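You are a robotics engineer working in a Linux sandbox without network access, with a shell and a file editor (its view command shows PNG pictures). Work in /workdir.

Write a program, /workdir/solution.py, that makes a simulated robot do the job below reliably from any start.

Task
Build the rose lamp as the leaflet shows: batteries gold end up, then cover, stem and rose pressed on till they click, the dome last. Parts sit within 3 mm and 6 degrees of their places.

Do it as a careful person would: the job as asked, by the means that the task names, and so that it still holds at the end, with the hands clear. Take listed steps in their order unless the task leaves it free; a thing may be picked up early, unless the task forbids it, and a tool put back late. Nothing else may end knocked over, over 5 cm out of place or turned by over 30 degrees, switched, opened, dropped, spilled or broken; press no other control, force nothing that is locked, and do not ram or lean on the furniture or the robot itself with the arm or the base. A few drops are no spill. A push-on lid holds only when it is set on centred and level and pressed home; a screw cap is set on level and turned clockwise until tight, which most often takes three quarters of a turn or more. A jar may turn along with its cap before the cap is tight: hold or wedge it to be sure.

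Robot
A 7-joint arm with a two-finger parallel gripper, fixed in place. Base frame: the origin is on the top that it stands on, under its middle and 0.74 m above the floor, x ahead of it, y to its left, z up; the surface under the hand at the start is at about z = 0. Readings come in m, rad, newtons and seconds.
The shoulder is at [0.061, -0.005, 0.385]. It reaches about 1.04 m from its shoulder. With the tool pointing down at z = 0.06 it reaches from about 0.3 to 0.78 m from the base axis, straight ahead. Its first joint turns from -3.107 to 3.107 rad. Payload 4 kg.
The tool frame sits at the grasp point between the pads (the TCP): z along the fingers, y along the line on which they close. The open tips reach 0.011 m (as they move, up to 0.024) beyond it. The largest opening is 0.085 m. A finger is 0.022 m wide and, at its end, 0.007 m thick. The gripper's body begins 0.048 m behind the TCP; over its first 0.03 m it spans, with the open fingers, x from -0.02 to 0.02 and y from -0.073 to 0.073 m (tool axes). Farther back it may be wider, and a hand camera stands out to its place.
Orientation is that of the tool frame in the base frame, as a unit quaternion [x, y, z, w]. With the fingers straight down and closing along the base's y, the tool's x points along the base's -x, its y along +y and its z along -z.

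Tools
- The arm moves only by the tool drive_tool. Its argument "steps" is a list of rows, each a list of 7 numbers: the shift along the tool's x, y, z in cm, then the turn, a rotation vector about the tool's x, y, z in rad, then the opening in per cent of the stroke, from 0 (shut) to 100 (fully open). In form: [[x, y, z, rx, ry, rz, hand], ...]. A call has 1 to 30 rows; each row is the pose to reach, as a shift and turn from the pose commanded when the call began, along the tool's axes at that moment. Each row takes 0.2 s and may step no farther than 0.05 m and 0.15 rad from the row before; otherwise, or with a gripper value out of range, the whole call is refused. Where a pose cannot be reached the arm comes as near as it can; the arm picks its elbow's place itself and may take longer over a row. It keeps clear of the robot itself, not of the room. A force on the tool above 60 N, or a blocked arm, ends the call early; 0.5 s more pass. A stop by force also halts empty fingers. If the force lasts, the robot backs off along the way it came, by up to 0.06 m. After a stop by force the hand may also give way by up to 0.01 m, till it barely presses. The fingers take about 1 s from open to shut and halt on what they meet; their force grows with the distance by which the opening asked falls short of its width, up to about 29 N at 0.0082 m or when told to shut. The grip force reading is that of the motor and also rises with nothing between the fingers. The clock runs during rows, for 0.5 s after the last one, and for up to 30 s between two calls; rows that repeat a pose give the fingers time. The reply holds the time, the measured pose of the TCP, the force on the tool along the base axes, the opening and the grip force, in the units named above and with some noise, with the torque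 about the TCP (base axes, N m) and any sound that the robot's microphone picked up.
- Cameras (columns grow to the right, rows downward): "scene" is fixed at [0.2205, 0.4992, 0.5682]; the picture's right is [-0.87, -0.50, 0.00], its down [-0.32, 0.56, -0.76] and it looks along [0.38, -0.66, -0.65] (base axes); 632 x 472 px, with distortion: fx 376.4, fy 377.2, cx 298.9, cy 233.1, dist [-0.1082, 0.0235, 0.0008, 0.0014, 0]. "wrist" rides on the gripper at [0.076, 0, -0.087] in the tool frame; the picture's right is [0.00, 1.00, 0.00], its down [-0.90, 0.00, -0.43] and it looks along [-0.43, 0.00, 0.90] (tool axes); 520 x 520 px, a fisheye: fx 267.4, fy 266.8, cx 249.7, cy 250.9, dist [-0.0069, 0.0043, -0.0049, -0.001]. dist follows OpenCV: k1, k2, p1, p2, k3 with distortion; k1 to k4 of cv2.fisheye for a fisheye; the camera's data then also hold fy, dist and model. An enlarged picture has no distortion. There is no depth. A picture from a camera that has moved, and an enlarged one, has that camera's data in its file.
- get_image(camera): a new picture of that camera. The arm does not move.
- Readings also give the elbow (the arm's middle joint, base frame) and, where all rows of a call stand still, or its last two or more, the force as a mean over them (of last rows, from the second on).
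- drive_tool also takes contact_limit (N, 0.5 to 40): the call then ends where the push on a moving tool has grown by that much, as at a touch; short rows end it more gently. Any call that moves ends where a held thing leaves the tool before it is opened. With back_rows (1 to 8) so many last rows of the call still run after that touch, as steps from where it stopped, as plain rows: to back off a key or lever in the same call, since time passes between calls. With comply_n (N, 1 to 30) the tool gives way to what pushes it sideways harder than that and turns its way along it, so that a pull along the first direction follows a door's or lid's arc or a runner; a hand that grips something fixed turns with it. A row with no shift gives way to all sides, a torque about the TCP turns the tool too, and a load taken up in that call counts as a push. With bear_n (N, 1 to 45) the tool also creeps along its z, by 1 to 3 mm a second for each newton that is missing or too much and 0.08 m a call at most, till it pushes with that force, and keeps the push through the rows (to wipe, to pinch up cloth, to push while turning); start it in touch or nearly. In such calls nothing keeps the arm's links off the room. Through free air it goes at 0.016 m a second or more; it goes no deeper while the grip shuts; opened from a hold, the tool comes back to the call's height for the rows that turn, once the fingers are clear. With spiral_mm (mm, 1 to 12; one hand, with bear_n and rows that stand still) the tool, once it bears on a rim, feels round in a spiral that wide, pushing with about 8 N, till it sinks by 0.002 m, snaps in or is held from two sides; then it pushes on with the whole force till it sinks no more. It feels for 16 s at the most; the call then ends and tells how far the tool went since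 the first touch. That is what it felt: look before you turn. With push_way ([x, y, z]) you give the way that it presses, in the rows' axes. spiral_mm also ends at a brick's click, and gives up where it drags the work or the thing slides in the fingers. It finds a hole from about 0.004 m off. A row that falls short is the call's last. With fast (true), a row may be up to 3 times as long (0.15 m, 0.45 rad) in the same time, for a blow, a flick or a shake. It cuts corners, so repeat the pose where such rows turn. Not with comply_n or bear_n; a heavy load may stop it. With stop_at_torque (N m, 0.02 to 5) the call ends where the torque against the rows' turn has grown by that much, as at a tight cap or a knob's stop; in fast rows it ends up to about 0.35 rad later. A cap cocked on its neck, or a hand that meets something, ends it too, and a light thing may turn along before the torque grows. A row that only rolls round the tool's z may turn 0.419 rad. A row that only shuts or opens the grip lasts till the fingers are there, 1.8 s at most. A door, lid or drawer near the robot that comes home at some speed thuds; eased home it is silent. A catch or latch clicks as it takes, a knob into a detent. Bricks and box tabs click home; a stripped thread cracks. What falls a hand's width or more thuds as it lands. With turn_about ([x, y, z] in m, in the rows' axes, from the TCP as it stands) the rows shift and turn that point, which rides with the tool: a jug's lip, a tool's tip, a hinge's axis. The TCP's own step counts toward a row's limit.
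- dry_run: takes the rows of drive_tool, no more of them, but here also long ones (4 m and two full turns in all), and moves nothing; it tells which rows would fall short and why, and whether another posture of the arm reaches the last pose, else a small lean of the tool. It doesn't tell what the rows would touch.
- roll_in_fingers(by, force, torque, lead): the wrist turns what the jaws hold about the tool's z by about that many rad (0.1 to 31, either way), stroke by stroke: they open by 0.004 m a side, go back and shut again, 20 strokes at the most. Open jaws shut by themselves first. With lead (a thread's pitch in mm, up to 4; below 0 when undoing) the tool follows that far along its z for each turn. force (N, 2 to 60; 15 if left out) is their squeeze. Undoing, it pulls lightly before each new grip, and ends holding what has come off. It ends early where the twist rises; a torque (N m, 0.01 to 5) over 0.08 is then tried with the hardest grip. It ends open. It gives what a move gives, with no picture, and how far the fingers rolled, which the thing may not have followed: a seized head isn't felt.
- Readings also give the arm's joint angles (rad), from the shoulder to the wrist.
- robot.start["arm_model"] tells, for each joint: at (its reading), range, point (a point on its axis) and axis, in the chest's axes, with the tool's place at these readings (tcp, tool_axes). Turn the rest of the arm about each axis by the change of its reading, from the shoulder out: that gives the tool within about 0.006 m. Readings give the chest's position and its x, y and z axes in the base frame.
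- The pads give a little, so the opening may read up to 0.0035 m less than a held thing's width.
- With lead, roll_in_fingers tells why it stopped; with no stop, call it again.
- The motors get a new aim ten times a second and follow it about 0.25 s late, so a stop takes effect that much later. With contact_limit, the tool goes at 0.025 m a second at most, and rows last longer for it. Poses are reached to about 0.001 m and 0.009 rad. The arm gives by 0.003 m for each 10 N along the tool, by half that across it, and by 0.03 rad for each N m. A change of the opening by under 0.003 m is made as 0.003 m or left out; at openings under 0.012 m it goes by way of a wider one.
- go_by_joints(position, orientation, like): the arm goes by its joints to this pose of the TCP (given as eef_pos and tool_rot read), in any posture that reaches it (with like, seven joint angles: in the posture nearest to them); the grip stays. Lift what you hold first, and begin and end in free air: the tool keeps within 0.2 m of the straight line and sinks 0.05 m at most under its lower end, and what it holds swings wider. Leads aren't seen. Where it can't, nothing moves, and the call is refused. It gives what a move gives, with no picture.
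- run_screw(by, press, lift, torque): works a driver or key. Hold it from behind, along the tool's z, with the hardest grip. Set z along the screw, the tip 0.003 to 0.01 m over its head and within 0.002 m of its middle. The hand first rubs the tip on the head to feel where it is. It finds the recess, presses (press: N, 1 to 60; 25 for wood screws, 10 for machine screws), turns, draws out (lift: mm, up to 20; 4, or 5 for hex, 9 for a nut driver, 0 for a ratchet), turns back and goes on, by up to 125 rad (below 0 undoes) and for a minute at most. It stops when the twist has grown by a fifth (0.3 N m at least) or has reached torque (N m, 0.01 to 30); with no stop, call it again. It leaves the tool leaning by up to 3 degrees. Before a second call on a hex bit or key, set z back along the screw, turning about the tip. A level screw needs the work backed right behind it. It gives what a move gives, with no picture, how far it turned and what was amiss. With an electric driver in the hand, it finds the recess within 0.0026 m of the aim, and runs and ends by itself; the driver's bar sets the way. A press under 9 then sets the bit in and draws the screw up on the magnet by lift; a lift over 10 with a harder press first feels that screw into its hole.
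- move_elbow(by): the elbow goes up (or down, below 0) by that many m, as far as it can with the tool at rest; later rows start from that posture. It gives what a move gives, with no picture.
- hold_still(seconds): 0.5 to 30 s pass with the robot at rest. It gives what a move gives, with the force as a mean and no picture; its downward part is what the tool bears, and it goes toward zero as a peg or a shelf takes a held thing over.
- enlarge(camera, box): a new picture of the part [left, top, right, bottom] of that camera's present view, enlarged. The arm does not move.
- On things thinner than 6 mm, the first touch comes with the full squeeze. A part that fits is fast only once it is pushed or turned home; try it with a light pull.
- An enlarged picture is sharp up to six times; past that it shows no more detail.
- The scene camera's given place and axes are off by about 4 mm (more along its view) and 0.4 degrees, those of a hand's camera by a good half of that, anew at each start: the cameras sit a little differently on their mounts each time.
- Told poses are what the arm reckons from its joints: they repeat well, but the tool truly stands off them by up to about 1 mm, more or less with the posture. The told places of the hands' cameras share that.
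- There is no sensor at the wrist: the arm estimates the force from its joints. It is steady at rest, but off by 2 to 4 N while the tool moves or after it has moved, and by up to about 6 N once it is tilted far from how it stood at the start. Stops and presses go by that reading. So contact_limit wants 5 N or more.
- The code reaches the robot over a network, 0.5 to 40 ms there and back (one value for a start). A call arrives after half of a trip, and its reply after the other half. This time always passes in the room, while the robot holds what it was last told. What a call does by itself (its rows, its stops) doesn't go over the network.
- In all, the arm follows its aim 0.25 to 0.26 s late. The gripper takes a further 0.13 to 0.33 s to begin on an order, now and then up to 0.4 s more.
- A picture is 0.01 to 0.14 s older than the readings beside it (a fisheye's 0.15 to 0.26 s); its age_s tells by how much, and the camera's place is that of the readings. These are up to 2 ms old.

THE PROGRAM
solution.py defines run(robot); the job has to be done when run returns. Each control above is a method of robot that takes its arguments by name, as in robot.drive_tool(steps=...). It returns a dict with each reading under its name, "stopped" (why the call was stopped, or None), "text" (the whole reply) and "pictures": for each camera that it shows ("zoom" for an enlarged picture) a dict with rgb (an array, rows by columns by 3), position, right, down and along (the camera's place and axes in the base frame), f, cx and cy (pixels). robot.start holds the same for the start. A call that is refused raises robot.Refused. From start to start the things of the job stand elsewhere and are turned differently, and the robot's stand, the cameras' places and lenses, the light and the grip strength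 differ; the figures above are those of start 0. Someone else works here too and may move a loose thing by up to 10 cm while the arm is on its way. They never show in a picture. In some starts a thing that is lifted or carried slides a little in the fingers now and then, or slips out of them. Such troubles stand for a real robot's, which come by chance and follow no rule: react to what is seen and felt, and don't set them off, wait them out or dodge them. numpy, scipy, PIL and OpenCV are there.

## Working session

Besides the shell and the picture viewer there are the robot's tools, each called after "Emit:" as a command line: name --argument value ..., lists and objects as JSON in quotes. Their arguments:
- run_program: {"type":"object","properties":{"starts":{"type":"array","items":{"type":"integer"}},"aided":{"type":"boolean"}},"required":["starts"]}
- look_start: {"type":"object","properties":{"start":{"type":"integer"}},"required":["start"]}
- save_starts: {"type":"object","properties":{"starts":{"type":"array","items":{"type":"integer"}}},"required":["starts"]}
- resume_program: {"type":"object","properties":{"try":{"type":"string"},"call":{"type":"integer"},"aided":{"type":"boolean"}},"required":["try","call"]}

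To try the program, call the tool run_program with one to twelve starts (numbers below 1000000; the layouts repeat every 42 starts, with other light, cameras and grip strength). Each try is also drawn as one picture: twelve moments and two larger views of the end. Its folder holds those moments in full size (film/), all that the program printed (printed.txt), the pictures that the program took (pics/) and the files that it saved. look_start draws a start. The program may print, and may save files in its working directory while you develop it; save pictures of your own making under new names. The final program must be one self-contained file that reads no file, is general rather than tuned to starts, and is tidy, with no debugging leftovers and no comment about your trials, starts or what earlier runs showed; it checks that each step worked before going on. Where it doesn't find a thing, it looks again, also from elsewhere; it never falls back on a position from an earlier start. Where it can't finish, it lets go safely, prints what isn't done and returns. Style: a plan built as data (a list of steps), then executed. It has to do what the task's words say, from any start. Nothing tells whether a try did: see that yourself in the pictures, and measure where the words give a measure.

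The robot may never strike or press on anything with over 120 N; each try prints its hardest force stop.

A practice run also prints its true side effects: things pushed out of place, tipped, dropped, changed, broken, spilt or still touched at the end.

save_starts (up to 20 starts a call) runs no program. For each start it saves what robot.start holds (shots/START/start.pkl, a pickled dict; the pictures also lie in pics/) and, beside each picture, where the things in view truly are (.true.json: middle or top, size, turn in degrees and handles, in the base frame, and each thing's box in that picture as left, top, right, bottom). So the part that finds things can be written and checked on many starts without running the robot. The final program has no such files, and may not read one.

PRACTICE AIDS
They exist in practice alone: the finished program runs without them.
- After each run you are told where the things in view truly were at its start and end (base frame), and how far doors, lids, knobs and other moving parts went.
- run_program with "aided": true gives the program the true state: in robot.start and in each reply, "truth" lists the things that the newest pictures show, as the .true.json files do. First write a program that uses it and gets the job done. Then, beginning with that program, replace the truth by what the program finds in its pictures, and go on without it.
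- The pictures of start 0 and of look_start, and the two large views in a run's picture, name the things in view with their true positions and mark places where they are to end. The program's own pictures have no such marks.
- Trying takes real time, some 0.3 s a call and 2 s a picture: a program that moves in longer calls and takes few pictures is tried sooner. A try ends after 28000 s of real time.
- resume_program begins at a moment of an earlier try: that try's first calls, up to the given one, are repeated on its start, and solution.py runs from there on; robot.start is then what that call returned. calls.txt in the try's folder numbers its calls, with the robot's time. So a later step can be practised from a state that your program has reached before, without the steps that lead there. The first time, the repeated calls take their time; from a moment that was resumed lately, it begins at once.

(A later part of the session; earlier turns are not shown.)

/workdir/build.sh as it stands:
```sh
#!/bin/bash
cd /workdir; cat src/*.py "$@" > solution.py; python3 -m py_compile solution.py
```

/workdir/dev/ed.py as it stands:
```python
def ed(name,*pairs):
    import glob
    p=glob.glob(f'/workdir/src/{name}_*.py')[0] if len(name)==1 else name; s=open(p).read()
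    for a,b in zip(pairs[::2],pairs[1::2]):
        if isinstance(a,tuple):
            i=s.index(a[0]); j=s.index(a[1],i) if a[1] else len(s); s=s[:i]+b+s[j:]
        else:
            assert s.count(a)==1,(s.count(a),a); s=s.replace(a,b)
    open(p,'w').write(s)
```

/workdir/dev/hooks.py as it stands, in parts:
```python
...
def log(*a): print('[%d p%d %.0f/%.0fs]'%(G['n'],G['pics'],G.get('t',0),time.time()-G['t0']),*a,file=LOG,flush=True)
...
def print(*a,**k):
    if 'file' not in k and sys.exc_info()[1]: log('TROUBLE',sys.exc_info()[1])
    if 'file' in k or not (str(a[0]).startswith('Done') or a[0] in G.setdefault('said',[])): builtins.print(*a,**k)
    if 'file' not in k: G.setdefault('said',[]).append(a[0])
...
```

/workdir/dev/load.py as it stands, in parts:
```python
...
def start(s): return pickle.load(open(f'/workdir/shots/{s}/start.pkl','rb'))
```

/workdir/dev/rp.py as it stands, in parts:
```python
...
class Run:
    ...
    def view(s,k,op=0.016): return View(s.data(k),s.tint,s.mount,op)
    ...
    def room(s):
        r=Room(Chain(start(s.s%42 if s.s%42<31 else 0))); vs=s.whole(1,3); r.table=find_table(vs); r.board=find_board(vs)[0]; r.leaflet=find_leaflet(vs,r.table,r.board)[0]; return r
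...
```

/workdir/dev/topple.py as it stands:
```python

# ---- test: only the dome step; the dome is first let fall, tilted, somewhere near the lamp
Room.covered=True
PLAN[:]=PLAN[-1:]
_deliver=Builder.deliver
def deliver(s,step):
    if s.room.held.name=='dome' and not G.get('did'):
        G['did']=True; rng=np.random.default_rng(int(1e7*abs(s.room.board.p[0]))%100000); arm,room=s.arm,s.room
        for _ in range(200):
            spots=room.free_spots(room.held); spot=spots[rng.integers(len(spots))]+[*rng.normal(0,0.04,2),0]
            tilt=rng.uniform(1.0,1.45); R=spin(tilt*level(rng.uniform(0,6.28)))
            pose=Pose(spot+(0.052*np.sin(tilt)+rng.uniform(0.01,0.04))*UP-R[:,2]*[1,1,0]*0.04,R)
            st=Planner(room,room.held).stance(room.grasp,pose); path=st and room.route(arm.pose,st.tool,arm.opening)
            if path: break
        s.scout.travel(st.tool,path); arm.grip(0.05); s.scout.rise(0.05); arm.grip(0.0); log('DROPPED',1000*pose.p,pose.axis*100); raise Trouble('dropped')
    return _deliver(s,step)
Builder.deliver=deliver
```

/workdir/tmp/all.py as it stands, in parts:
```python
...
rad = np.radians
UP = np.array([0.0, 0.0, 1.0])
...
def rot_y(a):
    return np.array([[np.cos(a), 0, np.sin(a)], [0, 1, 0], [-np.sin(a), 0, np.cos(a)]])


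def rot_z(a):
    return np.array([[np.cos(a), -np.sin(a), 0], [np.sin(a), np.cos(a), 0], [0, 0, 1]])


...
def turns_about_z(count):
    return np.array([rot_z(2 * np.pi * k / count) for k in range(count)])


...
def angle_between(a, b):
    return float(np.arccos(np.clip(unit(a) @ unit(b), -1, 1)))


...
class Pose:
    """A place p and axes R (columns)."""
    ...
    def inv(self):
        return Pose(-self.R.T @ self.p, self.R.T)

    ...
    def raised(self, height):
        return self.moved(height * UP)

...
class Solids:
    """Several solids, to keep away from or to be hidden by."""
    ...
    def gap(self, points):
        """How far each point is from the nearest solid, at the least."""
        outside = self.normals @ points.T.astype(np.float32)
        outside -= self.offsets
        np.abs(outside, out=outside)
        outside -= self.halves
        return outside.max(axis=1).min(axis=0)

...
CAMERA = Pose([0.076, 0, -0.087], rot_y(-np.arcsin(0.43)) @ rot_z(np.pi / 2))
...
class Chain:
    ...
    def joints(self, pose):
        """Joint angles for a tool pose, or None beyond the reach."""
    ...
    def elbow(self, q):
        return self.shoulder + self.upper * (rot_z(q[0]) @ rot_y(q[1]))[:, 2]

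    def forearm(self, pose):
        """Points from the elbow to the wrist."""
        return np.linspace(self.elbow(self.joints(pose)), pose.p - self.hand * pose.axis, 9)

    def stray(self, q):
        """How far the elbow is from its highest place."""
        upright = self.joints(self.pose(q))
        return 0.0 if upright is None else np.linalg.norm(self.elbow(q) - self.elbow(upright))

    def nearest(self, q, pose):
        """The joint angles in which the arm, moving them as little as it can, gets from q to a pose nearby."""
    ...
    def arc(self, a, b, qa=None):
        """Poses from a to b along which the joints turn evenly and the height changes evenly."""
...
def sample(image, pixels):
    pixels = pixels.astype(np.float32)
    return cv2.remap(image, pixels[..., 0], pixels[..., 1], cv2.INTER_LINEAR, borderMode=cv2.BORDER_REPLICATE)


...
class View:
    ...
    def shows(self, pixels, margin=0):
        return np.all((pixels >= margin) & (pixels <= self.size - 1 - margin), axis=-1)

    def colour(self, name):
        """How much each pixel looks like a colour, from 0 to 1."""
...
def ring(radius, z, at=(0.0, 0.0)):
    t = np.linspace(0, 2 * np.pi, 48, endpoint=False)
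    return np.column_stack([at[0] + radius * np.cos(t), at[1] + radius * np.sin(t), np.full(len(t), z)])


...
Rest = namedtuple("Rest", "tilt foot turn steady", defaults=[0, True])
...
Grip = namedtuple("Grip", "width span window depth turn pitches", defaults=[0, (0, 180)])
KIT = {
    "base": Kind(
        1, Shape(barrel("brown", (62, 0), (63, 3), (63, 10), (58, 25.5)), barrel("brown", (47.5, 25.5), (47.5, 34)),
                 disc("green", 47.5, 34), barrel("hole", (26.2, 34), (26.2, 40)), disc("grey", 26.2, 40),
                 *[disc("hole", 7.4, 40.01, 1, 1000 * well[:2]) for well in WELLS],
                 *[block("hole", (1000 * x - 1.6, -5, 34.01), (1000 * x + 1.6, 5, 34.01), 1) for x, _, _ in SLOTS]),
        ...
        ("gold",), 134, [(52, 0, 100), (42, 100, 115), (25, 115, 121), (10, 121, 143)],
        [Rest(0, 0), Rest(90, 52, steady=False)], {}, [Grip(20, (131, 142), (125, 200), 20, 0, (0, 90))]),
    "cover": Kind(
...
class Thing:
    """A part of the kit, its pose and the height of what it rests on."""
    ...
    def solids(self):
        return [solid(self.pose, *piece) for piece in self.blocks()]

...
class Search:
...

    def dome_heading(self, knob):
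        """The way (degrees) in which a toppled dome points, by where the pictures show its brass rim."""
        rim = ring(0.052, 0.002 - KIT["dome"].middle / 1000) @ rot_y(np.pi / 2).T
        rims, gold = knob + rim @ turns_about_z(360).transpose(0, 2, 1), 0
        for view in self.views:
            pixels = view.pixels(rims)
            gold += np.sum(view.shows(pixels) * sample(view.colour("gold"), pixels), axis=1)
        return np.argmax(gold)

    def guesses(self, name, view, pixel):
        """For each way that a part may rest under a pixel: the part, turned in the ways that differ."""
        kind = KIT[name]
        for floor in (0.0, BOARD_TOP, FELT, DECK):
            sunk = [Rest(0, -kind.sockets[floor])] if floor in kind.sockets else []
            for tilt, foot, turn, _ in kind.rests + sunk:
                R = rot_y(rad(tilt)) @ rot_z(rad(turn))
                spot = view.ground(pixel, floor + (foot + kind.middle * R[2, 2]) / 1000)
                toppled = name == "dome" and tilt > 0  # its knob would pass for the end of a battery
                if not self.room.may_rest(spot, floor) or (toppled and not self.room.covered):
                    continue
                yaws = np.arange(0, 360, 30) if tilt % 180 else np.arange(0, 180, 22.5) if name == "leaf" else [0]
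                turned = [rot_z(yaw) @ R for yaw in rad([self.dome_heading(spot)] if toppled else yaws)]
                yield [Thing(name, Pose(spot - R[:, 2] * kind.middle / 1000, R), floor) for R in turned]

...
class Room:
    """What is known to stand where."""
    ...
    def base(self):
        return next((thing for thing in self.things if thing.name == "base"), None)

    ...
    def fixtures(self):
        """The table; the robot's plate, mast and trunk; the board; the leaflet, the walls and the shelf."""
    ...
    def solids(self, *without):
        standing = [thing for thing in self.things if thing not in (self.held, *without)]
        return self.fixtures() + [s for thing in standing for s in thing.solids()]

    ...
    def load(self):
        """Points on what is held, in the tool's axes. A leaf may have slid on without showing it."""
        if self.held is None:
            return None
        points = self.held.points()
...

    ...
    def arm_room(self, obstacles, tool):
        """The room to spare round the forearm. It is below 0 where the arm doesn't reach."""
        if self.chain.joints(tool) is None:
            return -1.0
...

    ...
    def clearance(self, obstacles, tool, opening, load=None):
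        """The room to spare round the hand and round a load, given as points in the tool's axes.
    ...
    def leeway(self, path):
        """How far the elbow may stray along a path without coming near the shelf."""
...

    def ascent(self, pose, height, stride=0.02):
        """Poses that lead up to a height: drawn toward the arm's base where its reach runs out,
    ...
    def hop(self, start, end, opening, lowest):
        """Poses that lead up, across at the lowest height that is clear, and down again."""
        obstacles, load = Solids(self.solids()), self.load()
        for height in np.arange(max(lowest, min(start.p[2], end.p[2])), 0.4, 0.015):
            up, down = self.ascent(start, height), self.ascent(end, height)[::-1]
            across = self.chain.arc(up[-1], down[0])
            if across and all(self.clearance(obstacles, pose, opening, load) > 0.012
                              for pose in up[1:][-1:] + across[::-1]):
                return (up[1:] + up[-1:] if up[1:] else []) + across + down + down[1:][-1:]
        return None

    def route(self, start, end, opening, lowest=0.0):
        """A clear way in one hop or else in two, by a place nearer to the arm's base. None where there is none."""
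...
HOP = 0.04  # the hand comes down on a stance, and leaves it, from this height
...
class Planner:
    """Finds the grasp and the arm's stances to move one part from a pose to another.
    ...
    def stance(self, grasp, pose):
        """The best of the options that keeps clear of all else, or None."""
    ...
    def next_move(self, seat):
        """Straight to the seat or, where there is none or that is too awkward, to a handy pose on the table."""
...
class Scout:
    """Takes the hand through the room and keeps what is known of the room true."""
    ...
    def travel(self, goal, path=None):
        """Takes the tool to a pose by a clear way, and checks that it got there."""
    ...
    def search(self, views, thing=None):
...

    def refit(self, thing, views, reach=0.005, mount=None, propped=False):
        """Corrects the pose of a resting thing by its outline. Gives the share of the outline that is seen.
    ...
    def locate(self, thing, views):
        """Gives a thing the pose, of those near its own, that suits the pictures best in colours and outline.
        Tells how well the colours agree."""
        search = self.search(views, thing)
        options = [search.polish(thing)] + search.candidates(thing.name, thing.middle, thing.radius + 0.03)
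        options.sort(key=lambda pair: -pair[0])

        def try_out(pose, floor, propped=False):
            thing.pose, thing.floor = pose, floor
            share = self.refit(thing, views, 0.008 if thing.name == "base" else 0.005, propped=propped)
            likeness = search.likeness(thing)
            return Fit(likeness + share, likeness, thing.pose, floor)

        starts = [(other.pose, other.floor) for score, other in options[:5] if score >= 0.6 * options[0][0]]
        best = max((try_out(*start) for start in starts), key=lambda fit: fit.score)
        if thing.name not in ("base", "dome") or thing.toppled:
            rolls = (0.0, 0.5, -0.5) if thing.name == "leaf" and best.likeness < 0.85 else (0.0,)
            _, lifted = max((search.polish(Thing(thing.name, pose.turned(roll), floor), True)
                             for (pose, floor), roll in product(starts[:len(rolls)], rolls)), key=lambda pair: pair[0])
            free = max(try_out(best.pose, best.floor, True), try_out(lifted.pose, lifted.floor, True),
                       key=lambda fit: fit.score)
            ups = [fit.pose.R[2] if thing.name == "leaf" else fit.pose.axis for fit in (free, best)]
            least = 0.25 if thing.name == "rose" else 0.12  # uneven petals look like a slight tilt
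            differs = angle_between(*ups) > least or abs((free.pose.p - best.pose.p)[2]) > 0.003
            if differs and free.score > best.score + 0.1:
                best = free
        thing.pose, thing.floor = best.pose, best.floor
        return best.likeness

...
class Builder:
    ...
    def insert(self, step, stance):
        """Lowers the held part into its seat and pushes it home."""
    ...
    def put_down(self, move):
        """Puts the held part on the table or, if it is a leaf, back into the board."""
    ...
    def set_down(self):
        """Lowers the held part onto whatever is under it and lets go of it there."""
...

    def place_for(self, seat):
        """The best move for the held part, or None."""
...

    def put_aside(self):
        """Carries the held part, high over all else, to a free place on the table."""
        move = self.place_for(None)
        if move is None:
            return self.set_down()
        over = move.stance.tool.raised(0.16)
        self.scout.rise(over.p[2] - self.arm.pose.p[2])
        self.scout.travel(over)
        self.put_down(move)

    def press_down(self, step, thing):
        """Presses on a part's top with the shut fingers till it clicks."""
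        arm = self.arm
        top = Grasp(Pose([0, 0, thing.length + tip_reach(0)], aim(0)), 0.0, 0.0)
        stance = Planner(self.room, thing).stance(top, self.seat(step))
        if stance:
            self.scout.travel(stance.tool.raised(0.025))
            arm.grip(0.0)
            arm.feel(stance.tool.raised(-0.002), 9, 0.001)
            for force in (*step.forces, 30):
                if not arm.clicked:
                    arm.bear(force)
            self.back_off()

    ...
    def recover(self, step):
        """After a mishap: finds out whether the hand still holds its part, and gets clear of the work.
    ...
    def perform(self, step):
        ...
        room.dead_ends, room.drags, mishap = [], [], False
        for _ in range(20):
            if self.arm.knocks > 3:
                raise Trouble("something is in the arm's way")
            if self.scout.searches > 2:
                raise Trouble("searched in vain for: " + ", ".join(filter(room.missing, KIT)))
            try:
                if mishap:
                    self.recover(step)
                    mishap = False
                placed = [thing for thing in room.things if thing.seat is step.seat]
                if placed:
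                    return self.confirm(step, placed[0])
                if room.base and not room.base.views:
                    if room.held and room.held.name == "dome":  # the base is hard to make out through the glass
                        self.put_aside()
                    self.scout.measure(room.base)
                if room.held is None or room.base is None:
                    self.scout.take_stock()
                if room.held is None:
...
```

View /workdir/runs/043_start40/film/05_276s.png

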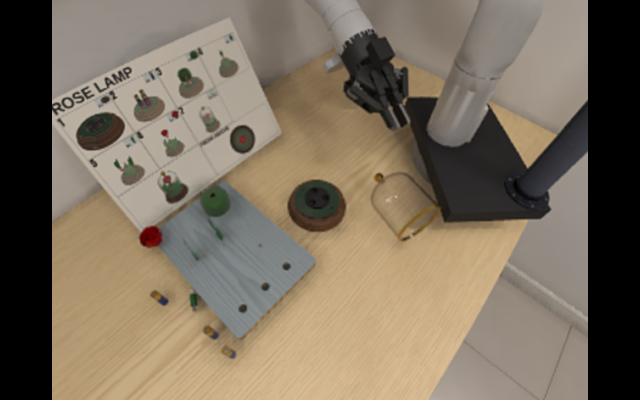

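```bash
cd /workdir/dev && cat > t1.py <<'E'
from rp import *
r=Run('043_start40'); room=r.room(); ch=room.chain
print(room.leaflet.p,np.degrees(room.leaflet.yaw),room.board.p,np.degrees(room.board.yaw))
R=rot_z(rad(-62))@rot_y(rad(88)); dome=Thing('dome',Pose(np.array([.195,.146,.049])-R[:,2]*.0715,R)); room.things=[Thing('base',Pose([.362,.128,0])),dome]
room.base.views=[1]
m=Planner(room,dome).next_move(None); print(m.cost,np.degrees(angle_between(m.stance.tool.axis,-UP)),m.stance.tool.p)
v=r.view(32); here=v.told@CAMERA.inv(); print(here.p)
path=room.route(here,m.stance.tool.raised(HOP),0.016); print('leeway',room.leeway(path))
S=Solids(room.fixtures()[-1:]); q=ch.joints(here)
for p in path:
    q=ch.nearest(ch.nearest(q,p),p)
    print(p.p,ch.elbow(ch.joints(p)),'%.3f'%S.gap(ch.forearm(p)).min(),'stray %.3f'%ch.stray(q),'%.3f'%S.gap(ch.elbow(q)[None])[0])
E
python3 t1.py
```

```text
[0.59 0.04 0.  ] -135.0 [0.54 0.23 0.  ] 45.0
1.5864657966683307 57.99999999999999 [0.2323 0.0758 0.0593]
[0.2542 0.1078 0.1445]
leeway 0.025
[0.2542 0.1078 0.1645] [0.2461 0.1033 0.7478] 0.252 stray 0.000 0.268
[0.2542 0.1078 0.1844] [0.2283 0.0934 0.7589] 0.255 stray 0.000 0.274
[0.2542 0.1078 0.2044] [0.211  0.0838 0.7685] 0.252 stray 0.000 0.279
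[0.2542 0.1078 0.2244] [0.1942 0.0745 0.7766] 0.254 stray 0.000 0.284
[0.2542 0.1078 0.2443] [0.1781 0.0655 0.7833] 0.249 stray 0.000 0.289
[0.2542 0.1078 0.2643] [0.163  0.0571 0.7888] 0.251 stray 0.000 0.294
[0.2542 0.1078 0.2643] [0.163  0.0571 0.7888] 0.251 stray 0.000 0.294
[0.2493 0.1009 0.2643] [0.1696 0.0536 0.7875] 0.236 stray 0.003 0.290
[0.2443 0.0949 0.2643] [0.1765 0.0495 0.7861] 0.223 stray 0.006 0.285
[0.2394 0.0899 0.2643] [0.1834 0.045  0.7845] 0.215 stray 0.009 0.279
[0.2346 0.0856 0.2643] [0.1904 0.04   0.7828] 0.205 stray 0.013 0.274
[0.2301 0.0823 0.2643] [0.1975 0.0344 0.781 ] 0.192 stray 0.017 0.268
[0.226  0.0796 0.2643] [0.2047 0.0283 0.7789] 0.182 stray 0.021 0.261
[0.2223 0.0777 0.2643] [0.2118 0.0215 0.7766] 0.176 stray 0.025 0.254
[0.2191 0.0764 0.2643] [0.2188 0.0141 0.7742] 0.167 stray 0.030 0.246
[0.2166 0.0757 0.2643] [0.2258 0.006  0.7715] 0.155 stray 0.034 0.238
[0.2147 0.0754 0.2643] [ 0.2326 -0.0027  0.7685] 0.148 stray 0.040 0.229
[0.2135 0.0754 0.2643] [ 0.2391 -0.0122  0.7653] 0.143 stray 0.045 0.220
[0.2131 0.0757 0.2643] [ 0.2454 -0.0224  0.7619] 0.135 stray 0.051 0.210
[0.2135 0.0762 0.2643] [ 0.2513 -0.0333  0.7581] 0.124 stray 0.057 0.199
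[0.2146 0.0767 0.2643] [ 0.2567 -0.0449  0.754 ] 0.117 stray 0.063 0.188
[0.2166 0.0771 0.2643] [ 0.2616 -0.0573  0.7497] 0.113 stray 0.070 0.176
[0.2194 0.0773 0.2643] [ 0.2658 -0.0703  0.745 ] 0.105 stray 0.077 0.163
[0.223  0.0773 0.2643] [ 0.2694 -0.084   0.74  ] 0.094 stray 0.084 0.150
[0.2273 0.0768 0.2643] [ 0.2722 -0.0982  0.7346] 0.087 stray 0.091 0.136
[0.2323 0.0758 0.2643] [ 0.2741 -0.113   0.729 ] 0.084 stray 0.098 0.122
[0.2323 0.0758 0.2643] [ 0.2741 -0.113   0.729 ] 0.084 stray 0.098 0.122
[0.2323 0.0758 0.246 ] [ 0.29   -0.1214  0.7156] 0.069 stray 0.102 0.106
[0.2323 0.0758 0.2276] [ 0.3055 -0.1296  0.701 ] 0.061 stray 0.104 0.091
[0.2323 0.0758 0.2093] [ 0.3205 -0.1375  0.6853] 0.045 stray 0.106 0.078
[0.2323 0.0758 0.191 ] [ 0.3348 -0.145   0.6686] 0.043 stray 0.108 0.080
[0.2323 0.0758 0.1726] [ 0.3482 -0.1521  0.651 ] 0.049 stray 0.109 0.083
[0.2323 0.0758 0.1543] [ 0.3607 -0.1587  0.6327] 0.067 stray 0.109 0.087
[0.2323 0.0758 0.136 ] [ 0.3722 -0.1647  0.6139] 0.086 stray 0.109 0.105
[0.2323 0.0758 0.1176] [ 0.3826 -0.1702  0.5946] 0.105 stray 0.109 0.124
[0.2323 0.0758 0.0993] [ 0.3919 -0.1751  0.5751] 0.125 stray 0.108 0.143
[0.2323 0.0758 0.0993] [ 0.3919 -0.1751  0.5751] 0.125 stray 0.108 0.143
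```

```bash
cd /workdir && for d in runs/03[5-9]* runs/04*; do [ -f $d/log.txt ] && echo -n "$(tail -1 $d/log.txt | sed 's/.*stray//') |"; done; echo; grep -l "blocked" runs/0[2-4]*/log.txt
```

```text
 0.086 shelf 0.137 | 0.080 shelf 0.095 | 0.071 shelf 0.118 | 0.073 shelf 0.114 | 0.073 shelf 0.126 | 0.074 shelf 0.095 | 0.073 shelf 0.132 | 0.073 shelf 0.129 | 0.073 shelf 0.096 | 0.073 shelf 0.105 | 0.082 shelf 0.091 | 0.082 shelf 0.088 | 0.073 shelf 0.117 | 0.072 shelf 0.117 | 0.078 shelf 0.081 | 0.074 shelf 0.095 | 0.071 shelf 0.126 | 0.081 shelf 0.089 | 0.075 shelf 0.093 | 0.080 shelf 0.087 | 0.083 shelf 0.099 | 0.072 shelf 0.104 | 0.071 shelf 0.119 | 0.079 shelf 0.123 | 0.075 shelf 0.105 | 0.074 shelf 0.125 | 0.075 shelf 0.117 | 0.073 shelf 0.115 | 0.077 shelf 0.110 | 0.072 shelf 0.089 | 0.097 shelf 0.096 | 0.075 shelf 0.125 | 0.078 shelf 0.099 | 0.077 shelf 0.083 | 0.073 shelf 0.122 | 0.075 shelf 0.134 | 0.072 shelf 0.076 | 0.074 shelf 0.088 | 0.072 shelf 0.093 | 0.070 shelf 0.108 | 0.076 shelf 0.120 | 0.073 shelf 0.127 | 0.074 shelf 0.092 | 0.071 shelf 0.116 | 0.075 shelf 0.113 | 0.072 shelf 0.130 | 0.076 shelf 0.080 | 0.078 shelf 0.130 | 0.074 shelf 0.128 | 0.072 shelf 0.094 | 0.076 shelf 0.094 | 0.083 shelf 0.086 | 0.083 shelf 0.084 | 0.073 shelf 0.102 | 0.070 shelf 0.107 | 0.074 shelf 0.112 | 0.073 shelf 0.132 | 0.074 shelf 0.089 | 0.071 shelf 0.088 | 0.073 shelf 0.099 | 0.073 shelf 0.103 | 0.072 shelf 0.091 | 0.078 shelf 0.093 | 0.077 shelf 0.115 | 0.074 shelf 0.080 | 0.070 shelf 0.135 | 0.077 shelf 0.082 | 0.072 shelf 0.092 | 0.072 shelf 0.046 | 0.073 shelf 0.083 | 0.072 shelf 0.096 | 0.077 shelf 0.113 |
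runs/021_start17/log.txt
runs/021_start65/log.txt
runs/035_start147/log.txt
runs/035_start148/log.txt
runs/043_start40/log.txt
```

```bash
cd /workdir && rm -rf tmp/src_043 && cp -r src tmp/src_043 && cat > tmp/e.py <<'E'
import sys; sys.path.insert(0,'/workdir/dev')
from ed import ed
ed('g',('        obstacles, load = Solids(self.solids()), self.load()\n        for height in np.arange(max(lowest','                return (up[1:]'),
'''        obstacles, load = Solids(self.solids()), self.load()
        least = min(0, self.arm_room(obstacles, start)) - 0.01
        for height in np.arange(max(lowest, min(start.p[2], end.p[2])), 0.4, 0.015):
            up, down = self.ascent(start, height), self.ascent(end, height)[::-1]
            if any(self.arm_room(obstacles, pose) < least for pose in up + down):
                break
            across = self.chain.arc(up[-1], down[0])
            if across and all(self.clearance(obstacles, pose, opening, load) > 0.012
                              for pose in up[1:][-1:] + across[::-1]):
''')
ed('j',('        """Carries the held part, high over','    def press_down'),
'''        """Carries the held part, as high over all else as the arm can, to a free place on the table."""
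        arm, move = self.arm, self.place_for(None)
        if move is None:
            return self.set_down()
        for over in map(move.stance.tool.raised, (0.16, 0.12, 0.08)):
            path = self.room.route(arm.pose, over, arm.opening, over.p[2])
            if path:
                self.scout.travel(over, path)
                break
        self.put_down(move)

''',
('        try:\n            self.recover(step)\n            if self.room.held:\n                self.put_aside()','\n\ndef run'),
'''        with suppress(Exception):
            self.recover(step)
            if self.room.held:
                self.put_aside()
        if self.room.held:
            self.set_down()
''')
ed('f',('    def dome_heading','    def guesses'),
'''    def dome_axes(self, knob, tilts):
        """The axes of a dome with one of these tilts (degrees), by where the pictures show its brass rim."""
        axes = np.vstack([turns_about_z(180) @ rot_y(rad(tilt)) for tilt in tilts])
        rims, gold = knob + ring(0.052, 0.002 - KIT["dome"].middle / 1000) @ axes.transpose(0, 2, 1), 0
        for view in self.views:
            pixels = view.pixels(rims)
            gold += np.sum(view.shows(pixels) * sample(view.colour("gold"), pixels), axis=1)
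        return axes[np.argmax(gold)]

''',
'''                turned = [rot_z(yaw) @ R for yaw in rad([self.dome_heading(spot)] if toppled else yaws)]
''','''                turned = [self.dome_axes(spot, [tilt])] if toppled else [rot_z(yaw) @ R for yaw in rad(yaws)]
''')
ed('i','''        if thing.name not in ("base", "dome") or thing.toppled:
''','''        if thing.name != "base":
''','''            free = max(try_out(best.pose, best.floor, True)''','''            if thing.name == "dome":  # the knob tells nothing of its tilt
                R = search.dome_axes(lifted.middle, range(0, 130, 2))
                lifted.pose = Pose(lifted.middle - R[:, 2] * thing.kind.middle / 1000, R)
            free = max(try_out(best.pose, best.floor, True)''')
ed('e','[Rest(0, 0), Rest(90, 52, steady=False)], {}, [Grip(20,','[Rest(0, 0), Rest(90, 52, steady=False), Rest(121, 90, steady=False)], {},\n        [Grip(20,')
E
python3 tmp/e.py; cd dev; cat > t2.py <<'E'
from rp import *
import types
def scout(room):
    s=Scout.__new__(Scout); s.room=room; return s
def logl(r): return open(r.d+'/log.txt').read().split('\n')
import itertools
for name in sys.argv[1:]:
  for d in sorted(glob.glob('/workdir/runs/'+name)):
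    r=Run(os.path.basename(d)); room=r.room(); Room.covered=True
    F=pickle.load(open(r.d+'/fits.pkl','rb'))
    for l in logl(r):
        m=re.search(r'p(\d+) .*measure dome (\w+).* share (\S+) err\[(.*)\] tilt (\d+)/(\d+)',l)
        if not m: continue
        k=int(m[1]); fs=[f for f in F if f[0]==k and f[1]==['dome']]
        if not fs: continue
        f=fs[-1]; r.mount[:]=f[8]; n=f[7]; vs=[r.view(j) for j in range(k-n+1,k+1)]
        old=Thing('dome',Pose(f[4],f[5])); true=old.centre-np.array([float(x) for x in m[4].split()])/1000
        th=Thing('dome',Pose(fs[0][2],fs[0][3])); room.things=[th]; s=scout(room); t=time.time()
        lk=s.locate(th,vs); sh=s.refit(th,vs)
        print(r.s,k,'old',m[2],m[3],m[4],m[5],'| new lk %.2f share %.2f'%(lk,sh),np.round(1000*(th.centre-true),1),'tilt %.0f/%s'%(np.degrees(angle_between(th.pose.axis,UP)),m[6]),'%.1fs'%(time.time()-t),flush=True)
E
timeout 550 python3 t2.py 043_start85 043_start40
```

```text
85 13 old True 0.58  0.4 -1.1 -0.5 0 | new lk 0.79 share 0.58 [ 0.4 -1.1 -0.5] tilt 0/0 2.5s
85 29 old True 0.19  1.5  2.1 15.6 111 | new lk 0.66 share 0.53 [-0.2 -1.1  0.2] tilt 121/121 1.9s
85 31 old False 0.19  1.1  2.7 15.6 111 | new lk 0.66 share 0.54 [-0.1 -1.1  0.2] tilt 121/121 2.0s
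85 46 old True 0.35 -0.3 -1.4  2.1 106 | new lk 0.58 share 0.57 [-0.1 -0.9  0.2] tilt 121/121 1.9s
85 48 old True 0.35  0.9 -1.6  2.1 106 | new lk 0.59 share 0.55 [ 0.2 -1.   0.2] tilt 121/121 1.8s
85 55 old True 0.48 -0.1 -0.3  0.1 121 | new lk 0.81 share 0.51 [ 0.3 -0.6  0.2] tilt 121/121 2.2s
40 17 old True 0.52  0.8  0.5 -0.5 0 | new lk 0.89 share 0.52 [ 0.8  0.5 -0.5] tilt 0/0 1.5s
40 30 old True 0.58 -0.1 -0.  -3.4 88 | new lk 0.82 share 0.45 [ 0.8  0.3 -2.1] tilt 89/90 1.4s
40 32 old True 0.47 -0.2 -0.2 -3.4 88 | new lk 0.85 share 0.47 [-0.2 -0.2 -3.4] tilt 88/90 1.4s
40 39 old True 0.47  1.2 -0.5 -0.  90 | new lk 0.84 share 0.47 [ 1.2 -0.5  0. ] tilt 90/90 2.3s
40 42 old True 0.50  1.2  0.1 -0.  90 | new lk 0.78 share 0.50 [1.2 0.1 0. ] tilt 90/90 2.2s
40 51 old True 0.53  1.1  0.6 -0.  90 | new lk 0.84 share 0.53 [ 1.1  0.6 -0. ] tilt 90/90 1.3s
40 53 old True 0.53  1.  1. -0. 90 | new lk 0.83 share 0.53 [1. 1. 0.] tilt 90/90 1.3s
40 60 old True 0.53  1.1  0.3 -0.5 0 | new lk 0.86 share 0.53 [ 1.1  0.3 -0.5] tilt 0/0 1.3s
40 69 old True 0.55  0.5 -0.2 -0.5 0 | new lk 0.86 share 0.55 [ 0.5 -0.2 -0.5] tilt 0/0 1.5s
40 71 old True 0.56  0.5 -0.3 -0.5 0 | new lk 0.90 share 0.56 [ 0.5 -0.3 -0.5] tilt 0/0 1.5s
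40 82 old False 0.11 -14.2  10.6 -10.5 0 | new lk 0.80 share 0.56 [ 0.1  0.4 -0.3] tilt 13/13 1.5s
40 90 old False 0.11 -10.6  11.1 -10.5 0 | new lk 0.87 share 0.58 [ 0.3  0.2 -0.2] tilt 13/13 1.6s
40 98 old False 0.11 -13.9  10.6 -10.5 0 | new lk 0.79 share 0.55 [ 0.1  0.5 -0.1] tilt 13/13 1.6s
40 106 old True 0.12 -10.4  10.9 -10.5 0 | new lk 0.87 share 0.57 [ 0.3  0.2 -0.4] tilt 13/13 1.6s
40 113 old False 0.12  -6.1   9.3 -10.5 0 | new lk 0.91 share 0.57 [ 0.4  0.3 -0.6] tilt 13/13 2.6s
40 121 old False 0.11  -5.8   9.2 -10.5 0 | new lk 0.85 share 0.52 [ 0.3  0.3 -0.5] tilt 13/13 1.5s
40 129 old True 0.13 -10.6  11.1 -10.5 0 | new lk 0.87 share 0.60 [ 0.2  0.3 -0.2] tilt 13/13 1.6s
40 136 old False 0.08 -10.4  11.9 -10.5 0 | new lk 0.90 share 0.57 [ 0.2  0.4 -0.4] tilt 13/13 2.7s
40 146 old False 0.10 -13.4  10.5 -10.5 0 | new lk 0.79 share 0.53 [ 0.4  0.3 -0.4] tilt 14/13 1.4s
40 154 old False 0.11 -10.6  10.9 -10.5 0 | new lk 0.87 share 0.58 [ 0.3  0.3 -0.4] tilt 13/13 1.5s
40 162 old False 0.12 -14.   10.6 -10.5 0 | new lk 0.79 share 0.56 [ 0.2  0.4 -0.3] tilt 13/13 1.3s
40 170 old False 0.12 -10.6  11.  -10.5 0 | new lk 0.88 share 0.59 [ 0.2  0.4 -0.6] tilt 13/13 1.6s
40 178 old False 0.11 -14.3  10.6 -10.5 0 | new lk 0.81 share 0.55 [ 0.2  0.3 -0.2] tilt 13/13 1.4s
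```

```bash
cd /workdir/dev; (timeout 570 python3 t2.py '040_start*' > ../tmp/o1.txt 2>&1 &) ; timeout 570 python3 t2.py '043_start[123]*' '043_start8' '043_start41' > ../tmp/o2.txt 2>&1; sleep 5; cut -d'|' -f2 ../tmp/o1.txt; echo; awk -F'|' '{print $2}' ../tmp/o2.txt | awk '{print}' | paste - - | cut -c1-150
```

```text
Traceback (most recent call last):
  File "/workdir/dev/t2.py", line 10, in <module>
    F=pickle.load(open(r.d+'/fits.pkl','rb'))
                  ~~~~^^^^^^^^^^^^^^^^^^^^^^
FileNotFoundError: [Errno 2] No such file or directory: '/workdir/runs/040_start31/fits.pkl'

 new lk 0.93 share 0.53 [-0.4 -0.  -0.5] tilt 0/0 1.4s	 new lk 0.92 share 0.52 [-0.2  0.  -0.5] tilt 0/0 1.4s
 new lk 0.78 share 0.55 [0.1 1.4 0.2] tilt 121/121 1.2s	 new lk 0.71 share 0.54 [0.3 1.4 0.2] tilt 121/121 1.3s
 new lk 0.84 share 0.43 [-0.3  0.3  0.2] tilt 121/121 2.3s	 new lk 0.78 share 0.51 [-0.1  0.7  0.2] tilt 121/121 1.9s
 new lk 0.73 share 0.47 [-0.2  0.4  0.2] tilt 121/121 3.0s	 new lk 0.73 share 0.49 [-0.1  0.7  0.2] tilt 121/121 2.9s
 new lk 0.87 share 0.54 [0.4 0.  0. ] tilt 90/90 2.8s	 new lk 0.92 share 0.46 [ 0.2 -0.6  0. ] tilt 90/90 3.0s
 new lk 0.91 share 0.56 [-0.3 -0.1 -0.5] tilt 0/0 1.4s	 new lk 0.92 share 0.39 [-0.4 -0.3 -0.5] tilt 0/0 1.3s
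 new lk 0.81 share 0.69 [-0.3 -0.7 -2. ] tilt 89/90 1.2s	 new lk 0.80 share 0.44 [-0.   0.1  0. ] tilt 90/90 1.3s
 new lk 0.86 share 0.52 [-0.4  0.1 -0.5] tilt 0/0 1.4s	 new lk 0.84 share 0.54 [-0.6 -0.2 -0.5] tilt 0/0 1.4s
 new lk 0.43 share 0.08 [-18.3 -21.1 -18.8] tilt 121/0 1.1s	 new lk 0.00 share 0.01 [  78.3 -214.7  -20.3] tilt 90/0 0.8s
 new lk 0.92 share 0.54 [ 0.3 -1.4 -0.5] tilt 0/0 1.4s	 new lk 0.87 share 0.48 [ 0.5 -1.9  0. ] tilt 90/90 1.3s
 new lk 0.88 share 0.45 [ 0.5 -1.8  0. ] tilt 90/90 1.3s	 new lk 0.46 share 0.46 [-0.9 -2.1 -0.5] tilt 0/0 1.3s
 new lk 0.00 share 0.00 [-148.8 -212.2  -20.4] tilt 90/0 0.8s	 new lk 0.00 share 0.15 [ 37.  -64.5 -44.9] tilt 70/0 1.0s
 new lk 0.89 share 0.48 [ 0.4  0.5 -0.5] tilt 0/0 1.4s	 new lk 0.80 share 0.46 [-0.1 -0.4  0. ] tilt 90/90 1.4s
 new lk 0.80 share 0.53 [-0.5 -0.4 -0. ] tilt 90/90 1.3s	 new lk 0.59 share 0.45 [ 0.6 -0.4  0.2] tilt 121/121 1.1s
 new lk 0.53 share 0.44 [1.2 0.1 0.2] tilt 121/121 1.1s	 new lk 0.91 share 0.59 [-0.2 -0.6 -0.5] tilt 0/0 1.4s
 new lk 0.91 share 0.52 [ 0.3  0.9 -0.5] tilt 0/0 1.4s	 new lk 0.91 share 0.50 [0.5 0.2 0. ] tilt 90/90 1.3s
 new lk 0.91 share 0.52 [0.4 0.2 0. ] tilt 90/90 1.3s	 new lk 0.82 share 0.59 [ 0.4  0.  -0.5] tilt 0/0 1.4s
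 new lk 0.93 share 0.55 [ 0.2  1.4 -0.5] tilt 0/0 1.3s	 new lk 0.61 share 0.53 [ 0.4 -0.8  0. ] tilt 90/90 1.3s
 new lk 0.63 share 0.54 [-0.1  2.2  0. ] tilt 90/90 1.4s	 new lk 0.91 share 0.53 [-0.   0.7 -0.5] tilt 0/0 1.4s
 new lk 0.88 share 0.48 [-0.  -0.2 -0.5] tilt 0/0 1.5s	 new lk 0.90 share 0.50 [-0.2 -0.3 -0.5] tilt 0/0 1.5s
 new lk 0.53 share 0.53 [-1.1 -0.3 -0. ] tilt 90/90 1.6s	 new lk 0.64 share 0.53 [-1.2 -0.1  0. ] tilt 90/90 1.4s
 new lk 0.90 share 0.43 [ 0.  -0.6 -0.5] tilt 0/0 1.4s	 new lk 0.86 share 0.39 [-0.2 -0.2 -0.5] tilt 0/0 1.4s
 new lk 0.93 share 0.55 [-0.2 -0.6 -0.5] tilt 0/0 1.5s	 new lk 0.92 share 0.53 [-0.1 -0.6 -0.5] tilt 0/0 1.5s
 new lk 0.84 share 0.46 [-0.4 -0.1  0. ] tilt 90/90 1.5s	 new lk 0.82 share 0.48 [-0.4 -0.  -0. ] tilt 90/90 1.8s
 new lk 0.89 share 0.43 [-0.1  0.  -0.5] tilt 0/0 1.6s	 new lk 0.91 share 0.46 [-0.3 -0.  -0.5] tilt 0/0 1.5s
 new lk 0.88 share 0.53 [-0.4 -0.3 -0.5] tilt 0/0 1.5s	 new lk 0.82 share 0.42 [-0.1 -0.6  0. ] tilt 90/90 1.5s
 new lk 0.84 share 0.43 [-0.4 -0.8  0. ] tilt 90/90 1.5s	 new lk 0.89 share 0.51 [ 0.2 -0.9 -0.5] tilt 0/0 1.4s
 new lk 0.00 share 0.00 [-115.1 -226.6  -20.5] tilt 90/0 0.9s	 new lk 0.00 share 0.19 [  2.5 -84.1 -42.9] tilt 74/0 1.0s
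 new lk 0.76 share 0.60 [-0.3  0.1 -0.5] tilt 0/0 1.4s	 new lk 0.68 share 0.59 [ 0.5  0.  -0. ] tilt 90/90 1.2s
 new lk 0.67 share 0.55 [ 0.3 -0.2  0. ] tilt 90/90 1.2s	 new lk 0.60 share 0.47 [ 18.7 -55.    0.2] tilt 121/121 1.1s
 new lk 0.25 share 0.18 [77.4 70.   8.6] tilt 118/121 1.1s	 new lk 0.60 share 0.53 [0.9 0.8 0.2] tilt 121/121 1.3s
 new lk 0.62 share 0.41 [-0.1  1.  -0.6] tilt 121/121 1.3s	 new lk 0.87 share 0.41 [0.6 0.8 0. ] tilt 90/90 2.5s
 new lk 0.86 share 0.51 [-0.1  0.7 -0. ] tilt 90/90 2.3s	 new lk 0.74 share 0.44 [0.2 0.6 0. ] tilt 90/90 1.2s
 new lk 0.74 share 0.42 [ 1.3 -0.1  0. ] tilt 90/90 1.2s	 new lk 0.75 share 0.47 [0.  0.8 0. ] tilt 90/90 1.4s
 new lk 0.74 share 0.46 [-0.2  0.9 -0. ] tilt 90/90 1.4s	 new lk 0.74 share 0.41 [-0.6  1.4  0. ] tilt 90/90 1.2s
 new lk 0.74 share 0.46 [0.4 0.2 0. ] tilt 90/90 1.3s	 new lk 0.87 share 0.63 [ 0.3  0.2 -0.5] tilt 0/0 1.4s
 new lk 0.87 share 0.62 [ 0.4  0.2 -0.5] tilt 0/0 1.4s	
```

```bash
cd /workdir && ./build.sh dev/hooks.py dev/topple.py && awk 'length>120' src/*.py
```

```text
(no output)
```

Emit:
run_program --starts '[40,85,5,19,27,34]' --aided true

```text
start 40: the program ran to its end; ended at 428 s after 261 calls; force stops 0; side effects: none; picture: runs/044_start40/film.png
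truly, at the start (base frame, m): lamp base middle [0.361, 0.128, 0.02], turned -39.0 degrees; battery middle [0.523, 0.423, 0.025], turned 151.0 degrees; battery middle [0.556, 0.392, 0.025], turned -40.0 degrees; battery middle [0.659, 0.332, 0.025], turned -166.0 degrees; leaf pick middle [0.605, 0.251, 0.042], turned -135.0 degrees; leaf pick middle [0.562, 0.208, 0.042], turned -135.0 degrees; lamp dome middle [0.341, -0.066, 0.072], turned 36.0 degrees; battery cover middle [0.58, 0.127, 0.037], turned -135.0 degrees; light stem middle [0.602, 0.33, 0.006], turned -75.0 degrees; lamp rose middle [0.694, 0.216, 0.038], turned -177.0 degrees; lamp parts board middle [0.541, 0.23, 0.009], turned -135.0 degrees; rose lamp leaflet middle [0.657, -0.028, 0.133], turned -135.0 degrees
truly, at the end (base frame, m): lamp base middle [0.361, 0.128, 0.02], turned -39.0 degrees; battery middle [0.523, 0.423, 0.025], turned 151.0 degrees; battery middle [0.556, 0.392, 0.025], turned -40.0 degrees; battery middle [0.683, 0.354, 0.007], turned 124.0 degrees; leaf pick middle [0.605, 0.251, 0.042], turned -135.0 degrees; leaf pick middle [0.562, 0.208, 0.042], turned -135.0 degrees; lamp dome middle [0.361, 0.128, 0.099], turned 128.0 degrees; battery cover middle [0.58, 0.127, 0.037], turned -135.0 degrees; light stem middle [0.599, 0.33, 0.006], turned -158.0 degrees; lamp rose middle [0.641, 0.334, 0.018], turned 78.0 degrees; lamp parts board middle [0.541, 0.23, 0.009], turned -135.0 degrees; rose lamp leaflet middle [0.657, -0.028, 0.133], turned -135.0 degrees
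set the dome over it all: dropped

start 85: the program ran to its end; ended at 430 s after 263 calls; force stops 0; side effects: none; picture: runs/044_start85/film.png
truly, at the start (base frame, m): lamp base middle [0.342, 0.183, 0.02], turned -21.0 degrees; battery middle [0.509, 0.471, 0.025], turned 132.0 degrees; battery middle [0.503, 0.342, 0.029], turned -137.0 degrees; battery middle [0.463, 0.304, 0.029], turned -137.0 degrees; leaf pick middle [0.639, 0.276, 0.042], turned -137.0 degrees; leaf pick middle [0.595, 0.235, 0.042], turned -137.0 degrees; lamp dome middle [0.36, -0.036, 0.072], turned 57.0 degrees; battery cover middle [0.609, 0.153, 0.037], turned -137.0 degrees; light stem middle [0.514, 0.256, 0.029], turned -137.0 degrees; lamp rose middle [0.679, 0.352, 0.02], turned -141.0 degrees; rose lamp leaflet middle [0.693, 0.007, 0.133], turned -135.0 degrees; lamp parts board middle [0.574, 0.257, 0.009], turned -137.0 degrees
truly, at the end (base frame, m): lamp base middle [0.342, 0.183, 0.02], turned -21.0 degrees; battery middle [0.509, 0.471, 0.025], turned 132.0 degrees; battery middle [0.503, 0.342, 0.029], turned -137.0 degrees; battery middle [0.463, 0.304, 0.029], turned -137.0 degrees; leaf pick middle [0.639, 0.276, 0.042], turned -137.0 degrees; leaf pick middle [0.595, 0.235, 0.042], turned -137.0 degrees; lamp dome middle [0.341, 0.183, 0.099], turned 161.0 degrees; battery cover middle [0.609, 0.153, 0.037], turned -137.0 degrees; light stem middle [0.514, 0.256, 0.029], turned -137.0 degrees; lamp rose middle [0.679, 0.352, 0.02], turned -141.0 degrees; lamp parts board middle [0.574, 0.257, 0.009], turned -137.0 degrees; rose lamp leaflet middle [0.693, 0.007, 0.133], turned -135.0 degrees
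set the dome over it all: dropped

start 5: the program ran to its end; ended at 495 s after 295 calls; force stops 0; side effects: none; picture: runs/044_start5/film.png
truly, at the start (base frame, m): lamp base middle [0.342, -0.125, 0.02], turned 48.0 degrees; battery middle [0.776, -0.102, 0.025], turned -161.0 degrees; battery middle [0.704, -0.084, 0.025], turned 58.0 degrees; battery middle [0.628, -0.117, 0.025], turned -89.0 degrees; leaf pick middle [0.705, -0.3, 0.042], turned 180.0 degrees; leaf pick middle [0.645, -0.3, 0.042], turned 180.0 degrees; lamp dome middle [0.31, -0.339, 0.072], turned 177.0 degrees; battery cover middle [0.6, -0.37, 0.037], turned 180.0 degrees; light stem middle [0.6, -0.23, 0.029], turned 180.0 degrees; lamp rose middle [0.778, -0.323, 0.02], turned 17.0 degrees; rose lamp leaflet middle [0.535, -0.532, 0.133], turned 179.0 degrees
truly, at the end (base frame, m): lamp base middle [0.342, -0.125, 0.02], turned 48.0 degrees; battery middle [0.776, -0.102, 0.025], turned -161.0 degrees; battery middle [0.704, -0.084, 0.025], turned 58.0 degrees; battery middle [0.628, -0.117, 0.025], turned -89.0 degrees; leaf pick middle [0.705, -0.3, 0.042], turned 180.0 degrees; leaf pick middle [0.645, -0.3, 0.042], turned 180.0 degrees; lamp dome middle [0.342, -0.124, 0.099], turned -26.0 degrees; battery cover middle [0.6, -0.37, 0.037], turned 180.0 degrees; light stem middle [0.6, -0.23, 0.029], turned 180.0 degrees; lamp rose middle [0.778, -0.323, 0.02], turned 17.0 degrees; lamp parts board middle [0.645, -0.27, 0.009], turned -180.0 degrees
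set the dome over it all: dropped
set the dome over it all: the part slipped out of the fingers

start 19: the program ran to its end; ended at 530 s after 314 calls; force stops 0; side effects: none; picture: runs/044_start19/film.png
truly, at the start (base frame, m): lamp base middle [0.45, 0.111, 0.02], turned 71.0 degrees; battery middle [0.537, 0.411, 0.025], turned 163.0 degrees; battery middle [0.553, 0.321, 0.025], turned 71.0 degrees; battery middle [0.534, 0.237, 0.029], turned -135.0 degrees; leaf pick middle [0.711, 0.216, 0.042], turned -135.0 degrees; leaf pick middle [0.668, 0.173, 0.042], turned -135.0 degrees; lamp dome middle [0.402, -0.08, 0.072], turned -41.0 degrees; battery cover middle [0.686, 0.092, 0.037], turned -135.0 degrees; light stem middle [0.773, 0.25, 0.006], turned -75.0 degrees; lamp rose middle [0.738, 0.153, 0.038], turned -103.0 degrees; lamp parts board middle [0.647, 0.194, 0.009], turned -135.0 degrees; rose lamp leaflet middle [0.763, -0.064, 0.133], turned -135.0 degrees
truly, at the end (base frame, m): lamp base middle [0.45, 0.111, 0.02], turned 71.0 degrees; battery middle [0.537, 0.411, 0.025], turned 163.0 degrees; battery middle [0.553, 0.321, 0.025], turned 71.0 degrees; battery middle [0.534, 0.237, 0.029], turned -135.0 degrees; leaf pick middle [0.711, 0.216, 0.042], turned -135.0 degrees; leaf pick middle [0.668, 0.173, 0.042], turned -135.0 degrees; lamp dome middle [0.45, 0.112, 0.099], turned -21.0 degrees; battery cover middle [0.686, 0.092, 0.037], turned -135.0 degrees; light stem middle [0.773, 0.25, 0.006], turned -75.0 degrees; lamp rose middle [0.738, 0.153, 0.038], turned -103.0 degrees; lamp parts board middle [0.647, 0.194, 0.009], turned -135.0 degrees; rose lamp leaflet middle [0.763, -0.064, 0.133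], turned -135.0 degrees
set the dome over it all: dropped

start 27: the program ran to its end; ended at 380 s after 223 calls; force stops 0; side effects: none; picture: runs/044_start27/film.png
truly, at the start (base frame, m): lamp base middle [0.317, 0.156, 0.02], turned -112.0 degrees; battery middle [0.549, 0.443, 0.025], turned 8.0 degrees; battery middle [0.454, 0.404, 0.025], turned -123.0 degrees; battery middle [0.624, 0.453, 0.025], turned 164.0 degrees; leaf pick middle [0.64, 0.286, 0.042], turned -135.0 degrees; leaf pick middle [0.598, 0.244, 0.042], turned -135.0 degrees; lamp dome middle [0.365, -0.032, 0.072], turned -57.0 degrees; battery cover middle [0.615, 0.163, 0.037], turned -135.0 degrees; light stem middle [0.387, 0.388, 0.006], turned 39.0 degrees; lamp rose middle [0.55, 0.218, 0.038], turned -137.0 degrees; lamp parts board middle [0.576, 0.265, 0.009], turned -135.0 degrees
truly, at the end (base frame, m): lamp base middle [0.317, 0.156, 0.02], turned -112.0 degrees; battery middle [0.549, 0.443, 0.025], turned 8.0 degrees; battery middle [0.454, 0.404, 0.025], turned -123.0 degrees; battery middle [0.624, 0.453, 0.025], turned 164.0 degrees; leaf pick middle [0.64, 0.286, 0.042], turned -135.0 degrees; leaf pick middle [0.598, 0.244, 0.042], turned -135.0 degrees; lamp dome middle [0.318, 0.157, 0.099], turned 146.0 degrees; battery cover middle [0.615, 0.163, 0.037], turned -135.0 degrees; light stem middle [0.387, 0.388, 0.006], turned 39.0 degrees; lamp rose middle [0.55, 0.218, 0.038], turned -137.0 degrees; lamp parts board middle [0.576, 0.265, 0.009], turned -135.0 degrees; rose lamp leaflet middle [0.716, 0.035, 0.133], turned -134.0 degrees
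set the dome over it all: dropped

start 34: the program ran to its end; ended at 397 s after 232 calls; force stops 0; side effects: none; picture: runs/044_start34/film.png
truly, at the start (base frame, m): lamp base middle [0.458, 0.141, 0.02], turned -138.0 degrees; battery middle [0.543, 0.401, 0.025], turned 86.0 degrees; battery middle [0.552, 0.483, 0.025], turned -150.0 degrees; battery middle [0.507, 0.341, 0.025], turned -33.0 degrees; leaf pick middle [0.711, 0.286, 0.042], turned -135.0 degrees; leaf pick middle [0.668, 0.244, 0.042], turned -135.0 degrees; lamp dome middle [0.397, -0.025, 0.072], turned -56.0 degrees; battery cover middle [0.686, 0.162, 0.037], turned -135.0 degrees; light stem middle [0.577, 0.348, 0.024], turned 47.0 degrees; lamp rose middle [0.769, 0.365, 0.02], turned -91.0 degrees
truly, at the end (base frame, m): lamp base middle [0.458, 0.141, 0.02], turned -138.0 degrees; battery middle [0.543, 0.401, 0.025], turned 86.0 degrees; battery middle [0.552, 0.483, 0.025], turned -150.0 degrees; battery middle [0.507, 0.341, 0.025], turned -33.0 degrees; leaf pick middle [0.711, 0.286, 0.042], turned -135.0 degrees; leaf pick middle [0.668, 0.244, 0.042], turned -135.0 degrees; lamp dome middle [0.457, 0.14, 0.099], turned 15.0 degrees; battery cover middle [0.686, 0.162, 0.037], turned -135.0 degrees; light stem middle [0.577, 0.348, 0.024], turned 47.0 degrees; lamp rose middle [0.769, 0.365, 0.02], turned -91.0 degrees; lamp parts board middle [0.647, 0.265, 0.009], turned -135.0 degrees; rose lamp leaflet middle [0.765, 0.011, 0.133], turned -134.0 degrees
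set the dome over it all: dropped
```

```bash
cd /workdir && ./build.sh dev/hooks.py && rm -rf tmp/src_044 && cp -r src tmp/src_044; cat dev/ok.py
```

```text
# strict check from the log: three snaps, true tilts of the seated parts
import re,glob,sys
for f in sorted(glob.glob(f'/workdir/runs/{sys.argv[1]}*/log.txt')):
    L=open(f).read(); out=[]
    for part in L.split(' STEP ')[1:]:
        m=re.findall(r'seated (\S+) (\S+) (\S+) shares[^\n]*tilt \d+/(\d+)',part)
        out.append((m[-1][3] if m else '?')+'*'*len(re.findall('snap',part)))
    tr=[x[:44] for x in re.findall(r'TROUBLE (.*)',L)]
    print(f.split('/')[-2],' '.join(out),'| %d put, %d drag, %d spiral'%(L.count('put down'),L.count('dragged'),L.count('spiral')),L.strip().split('\n')[-1].split(']')[0][1:],'|',len(tr),'troubles')
```

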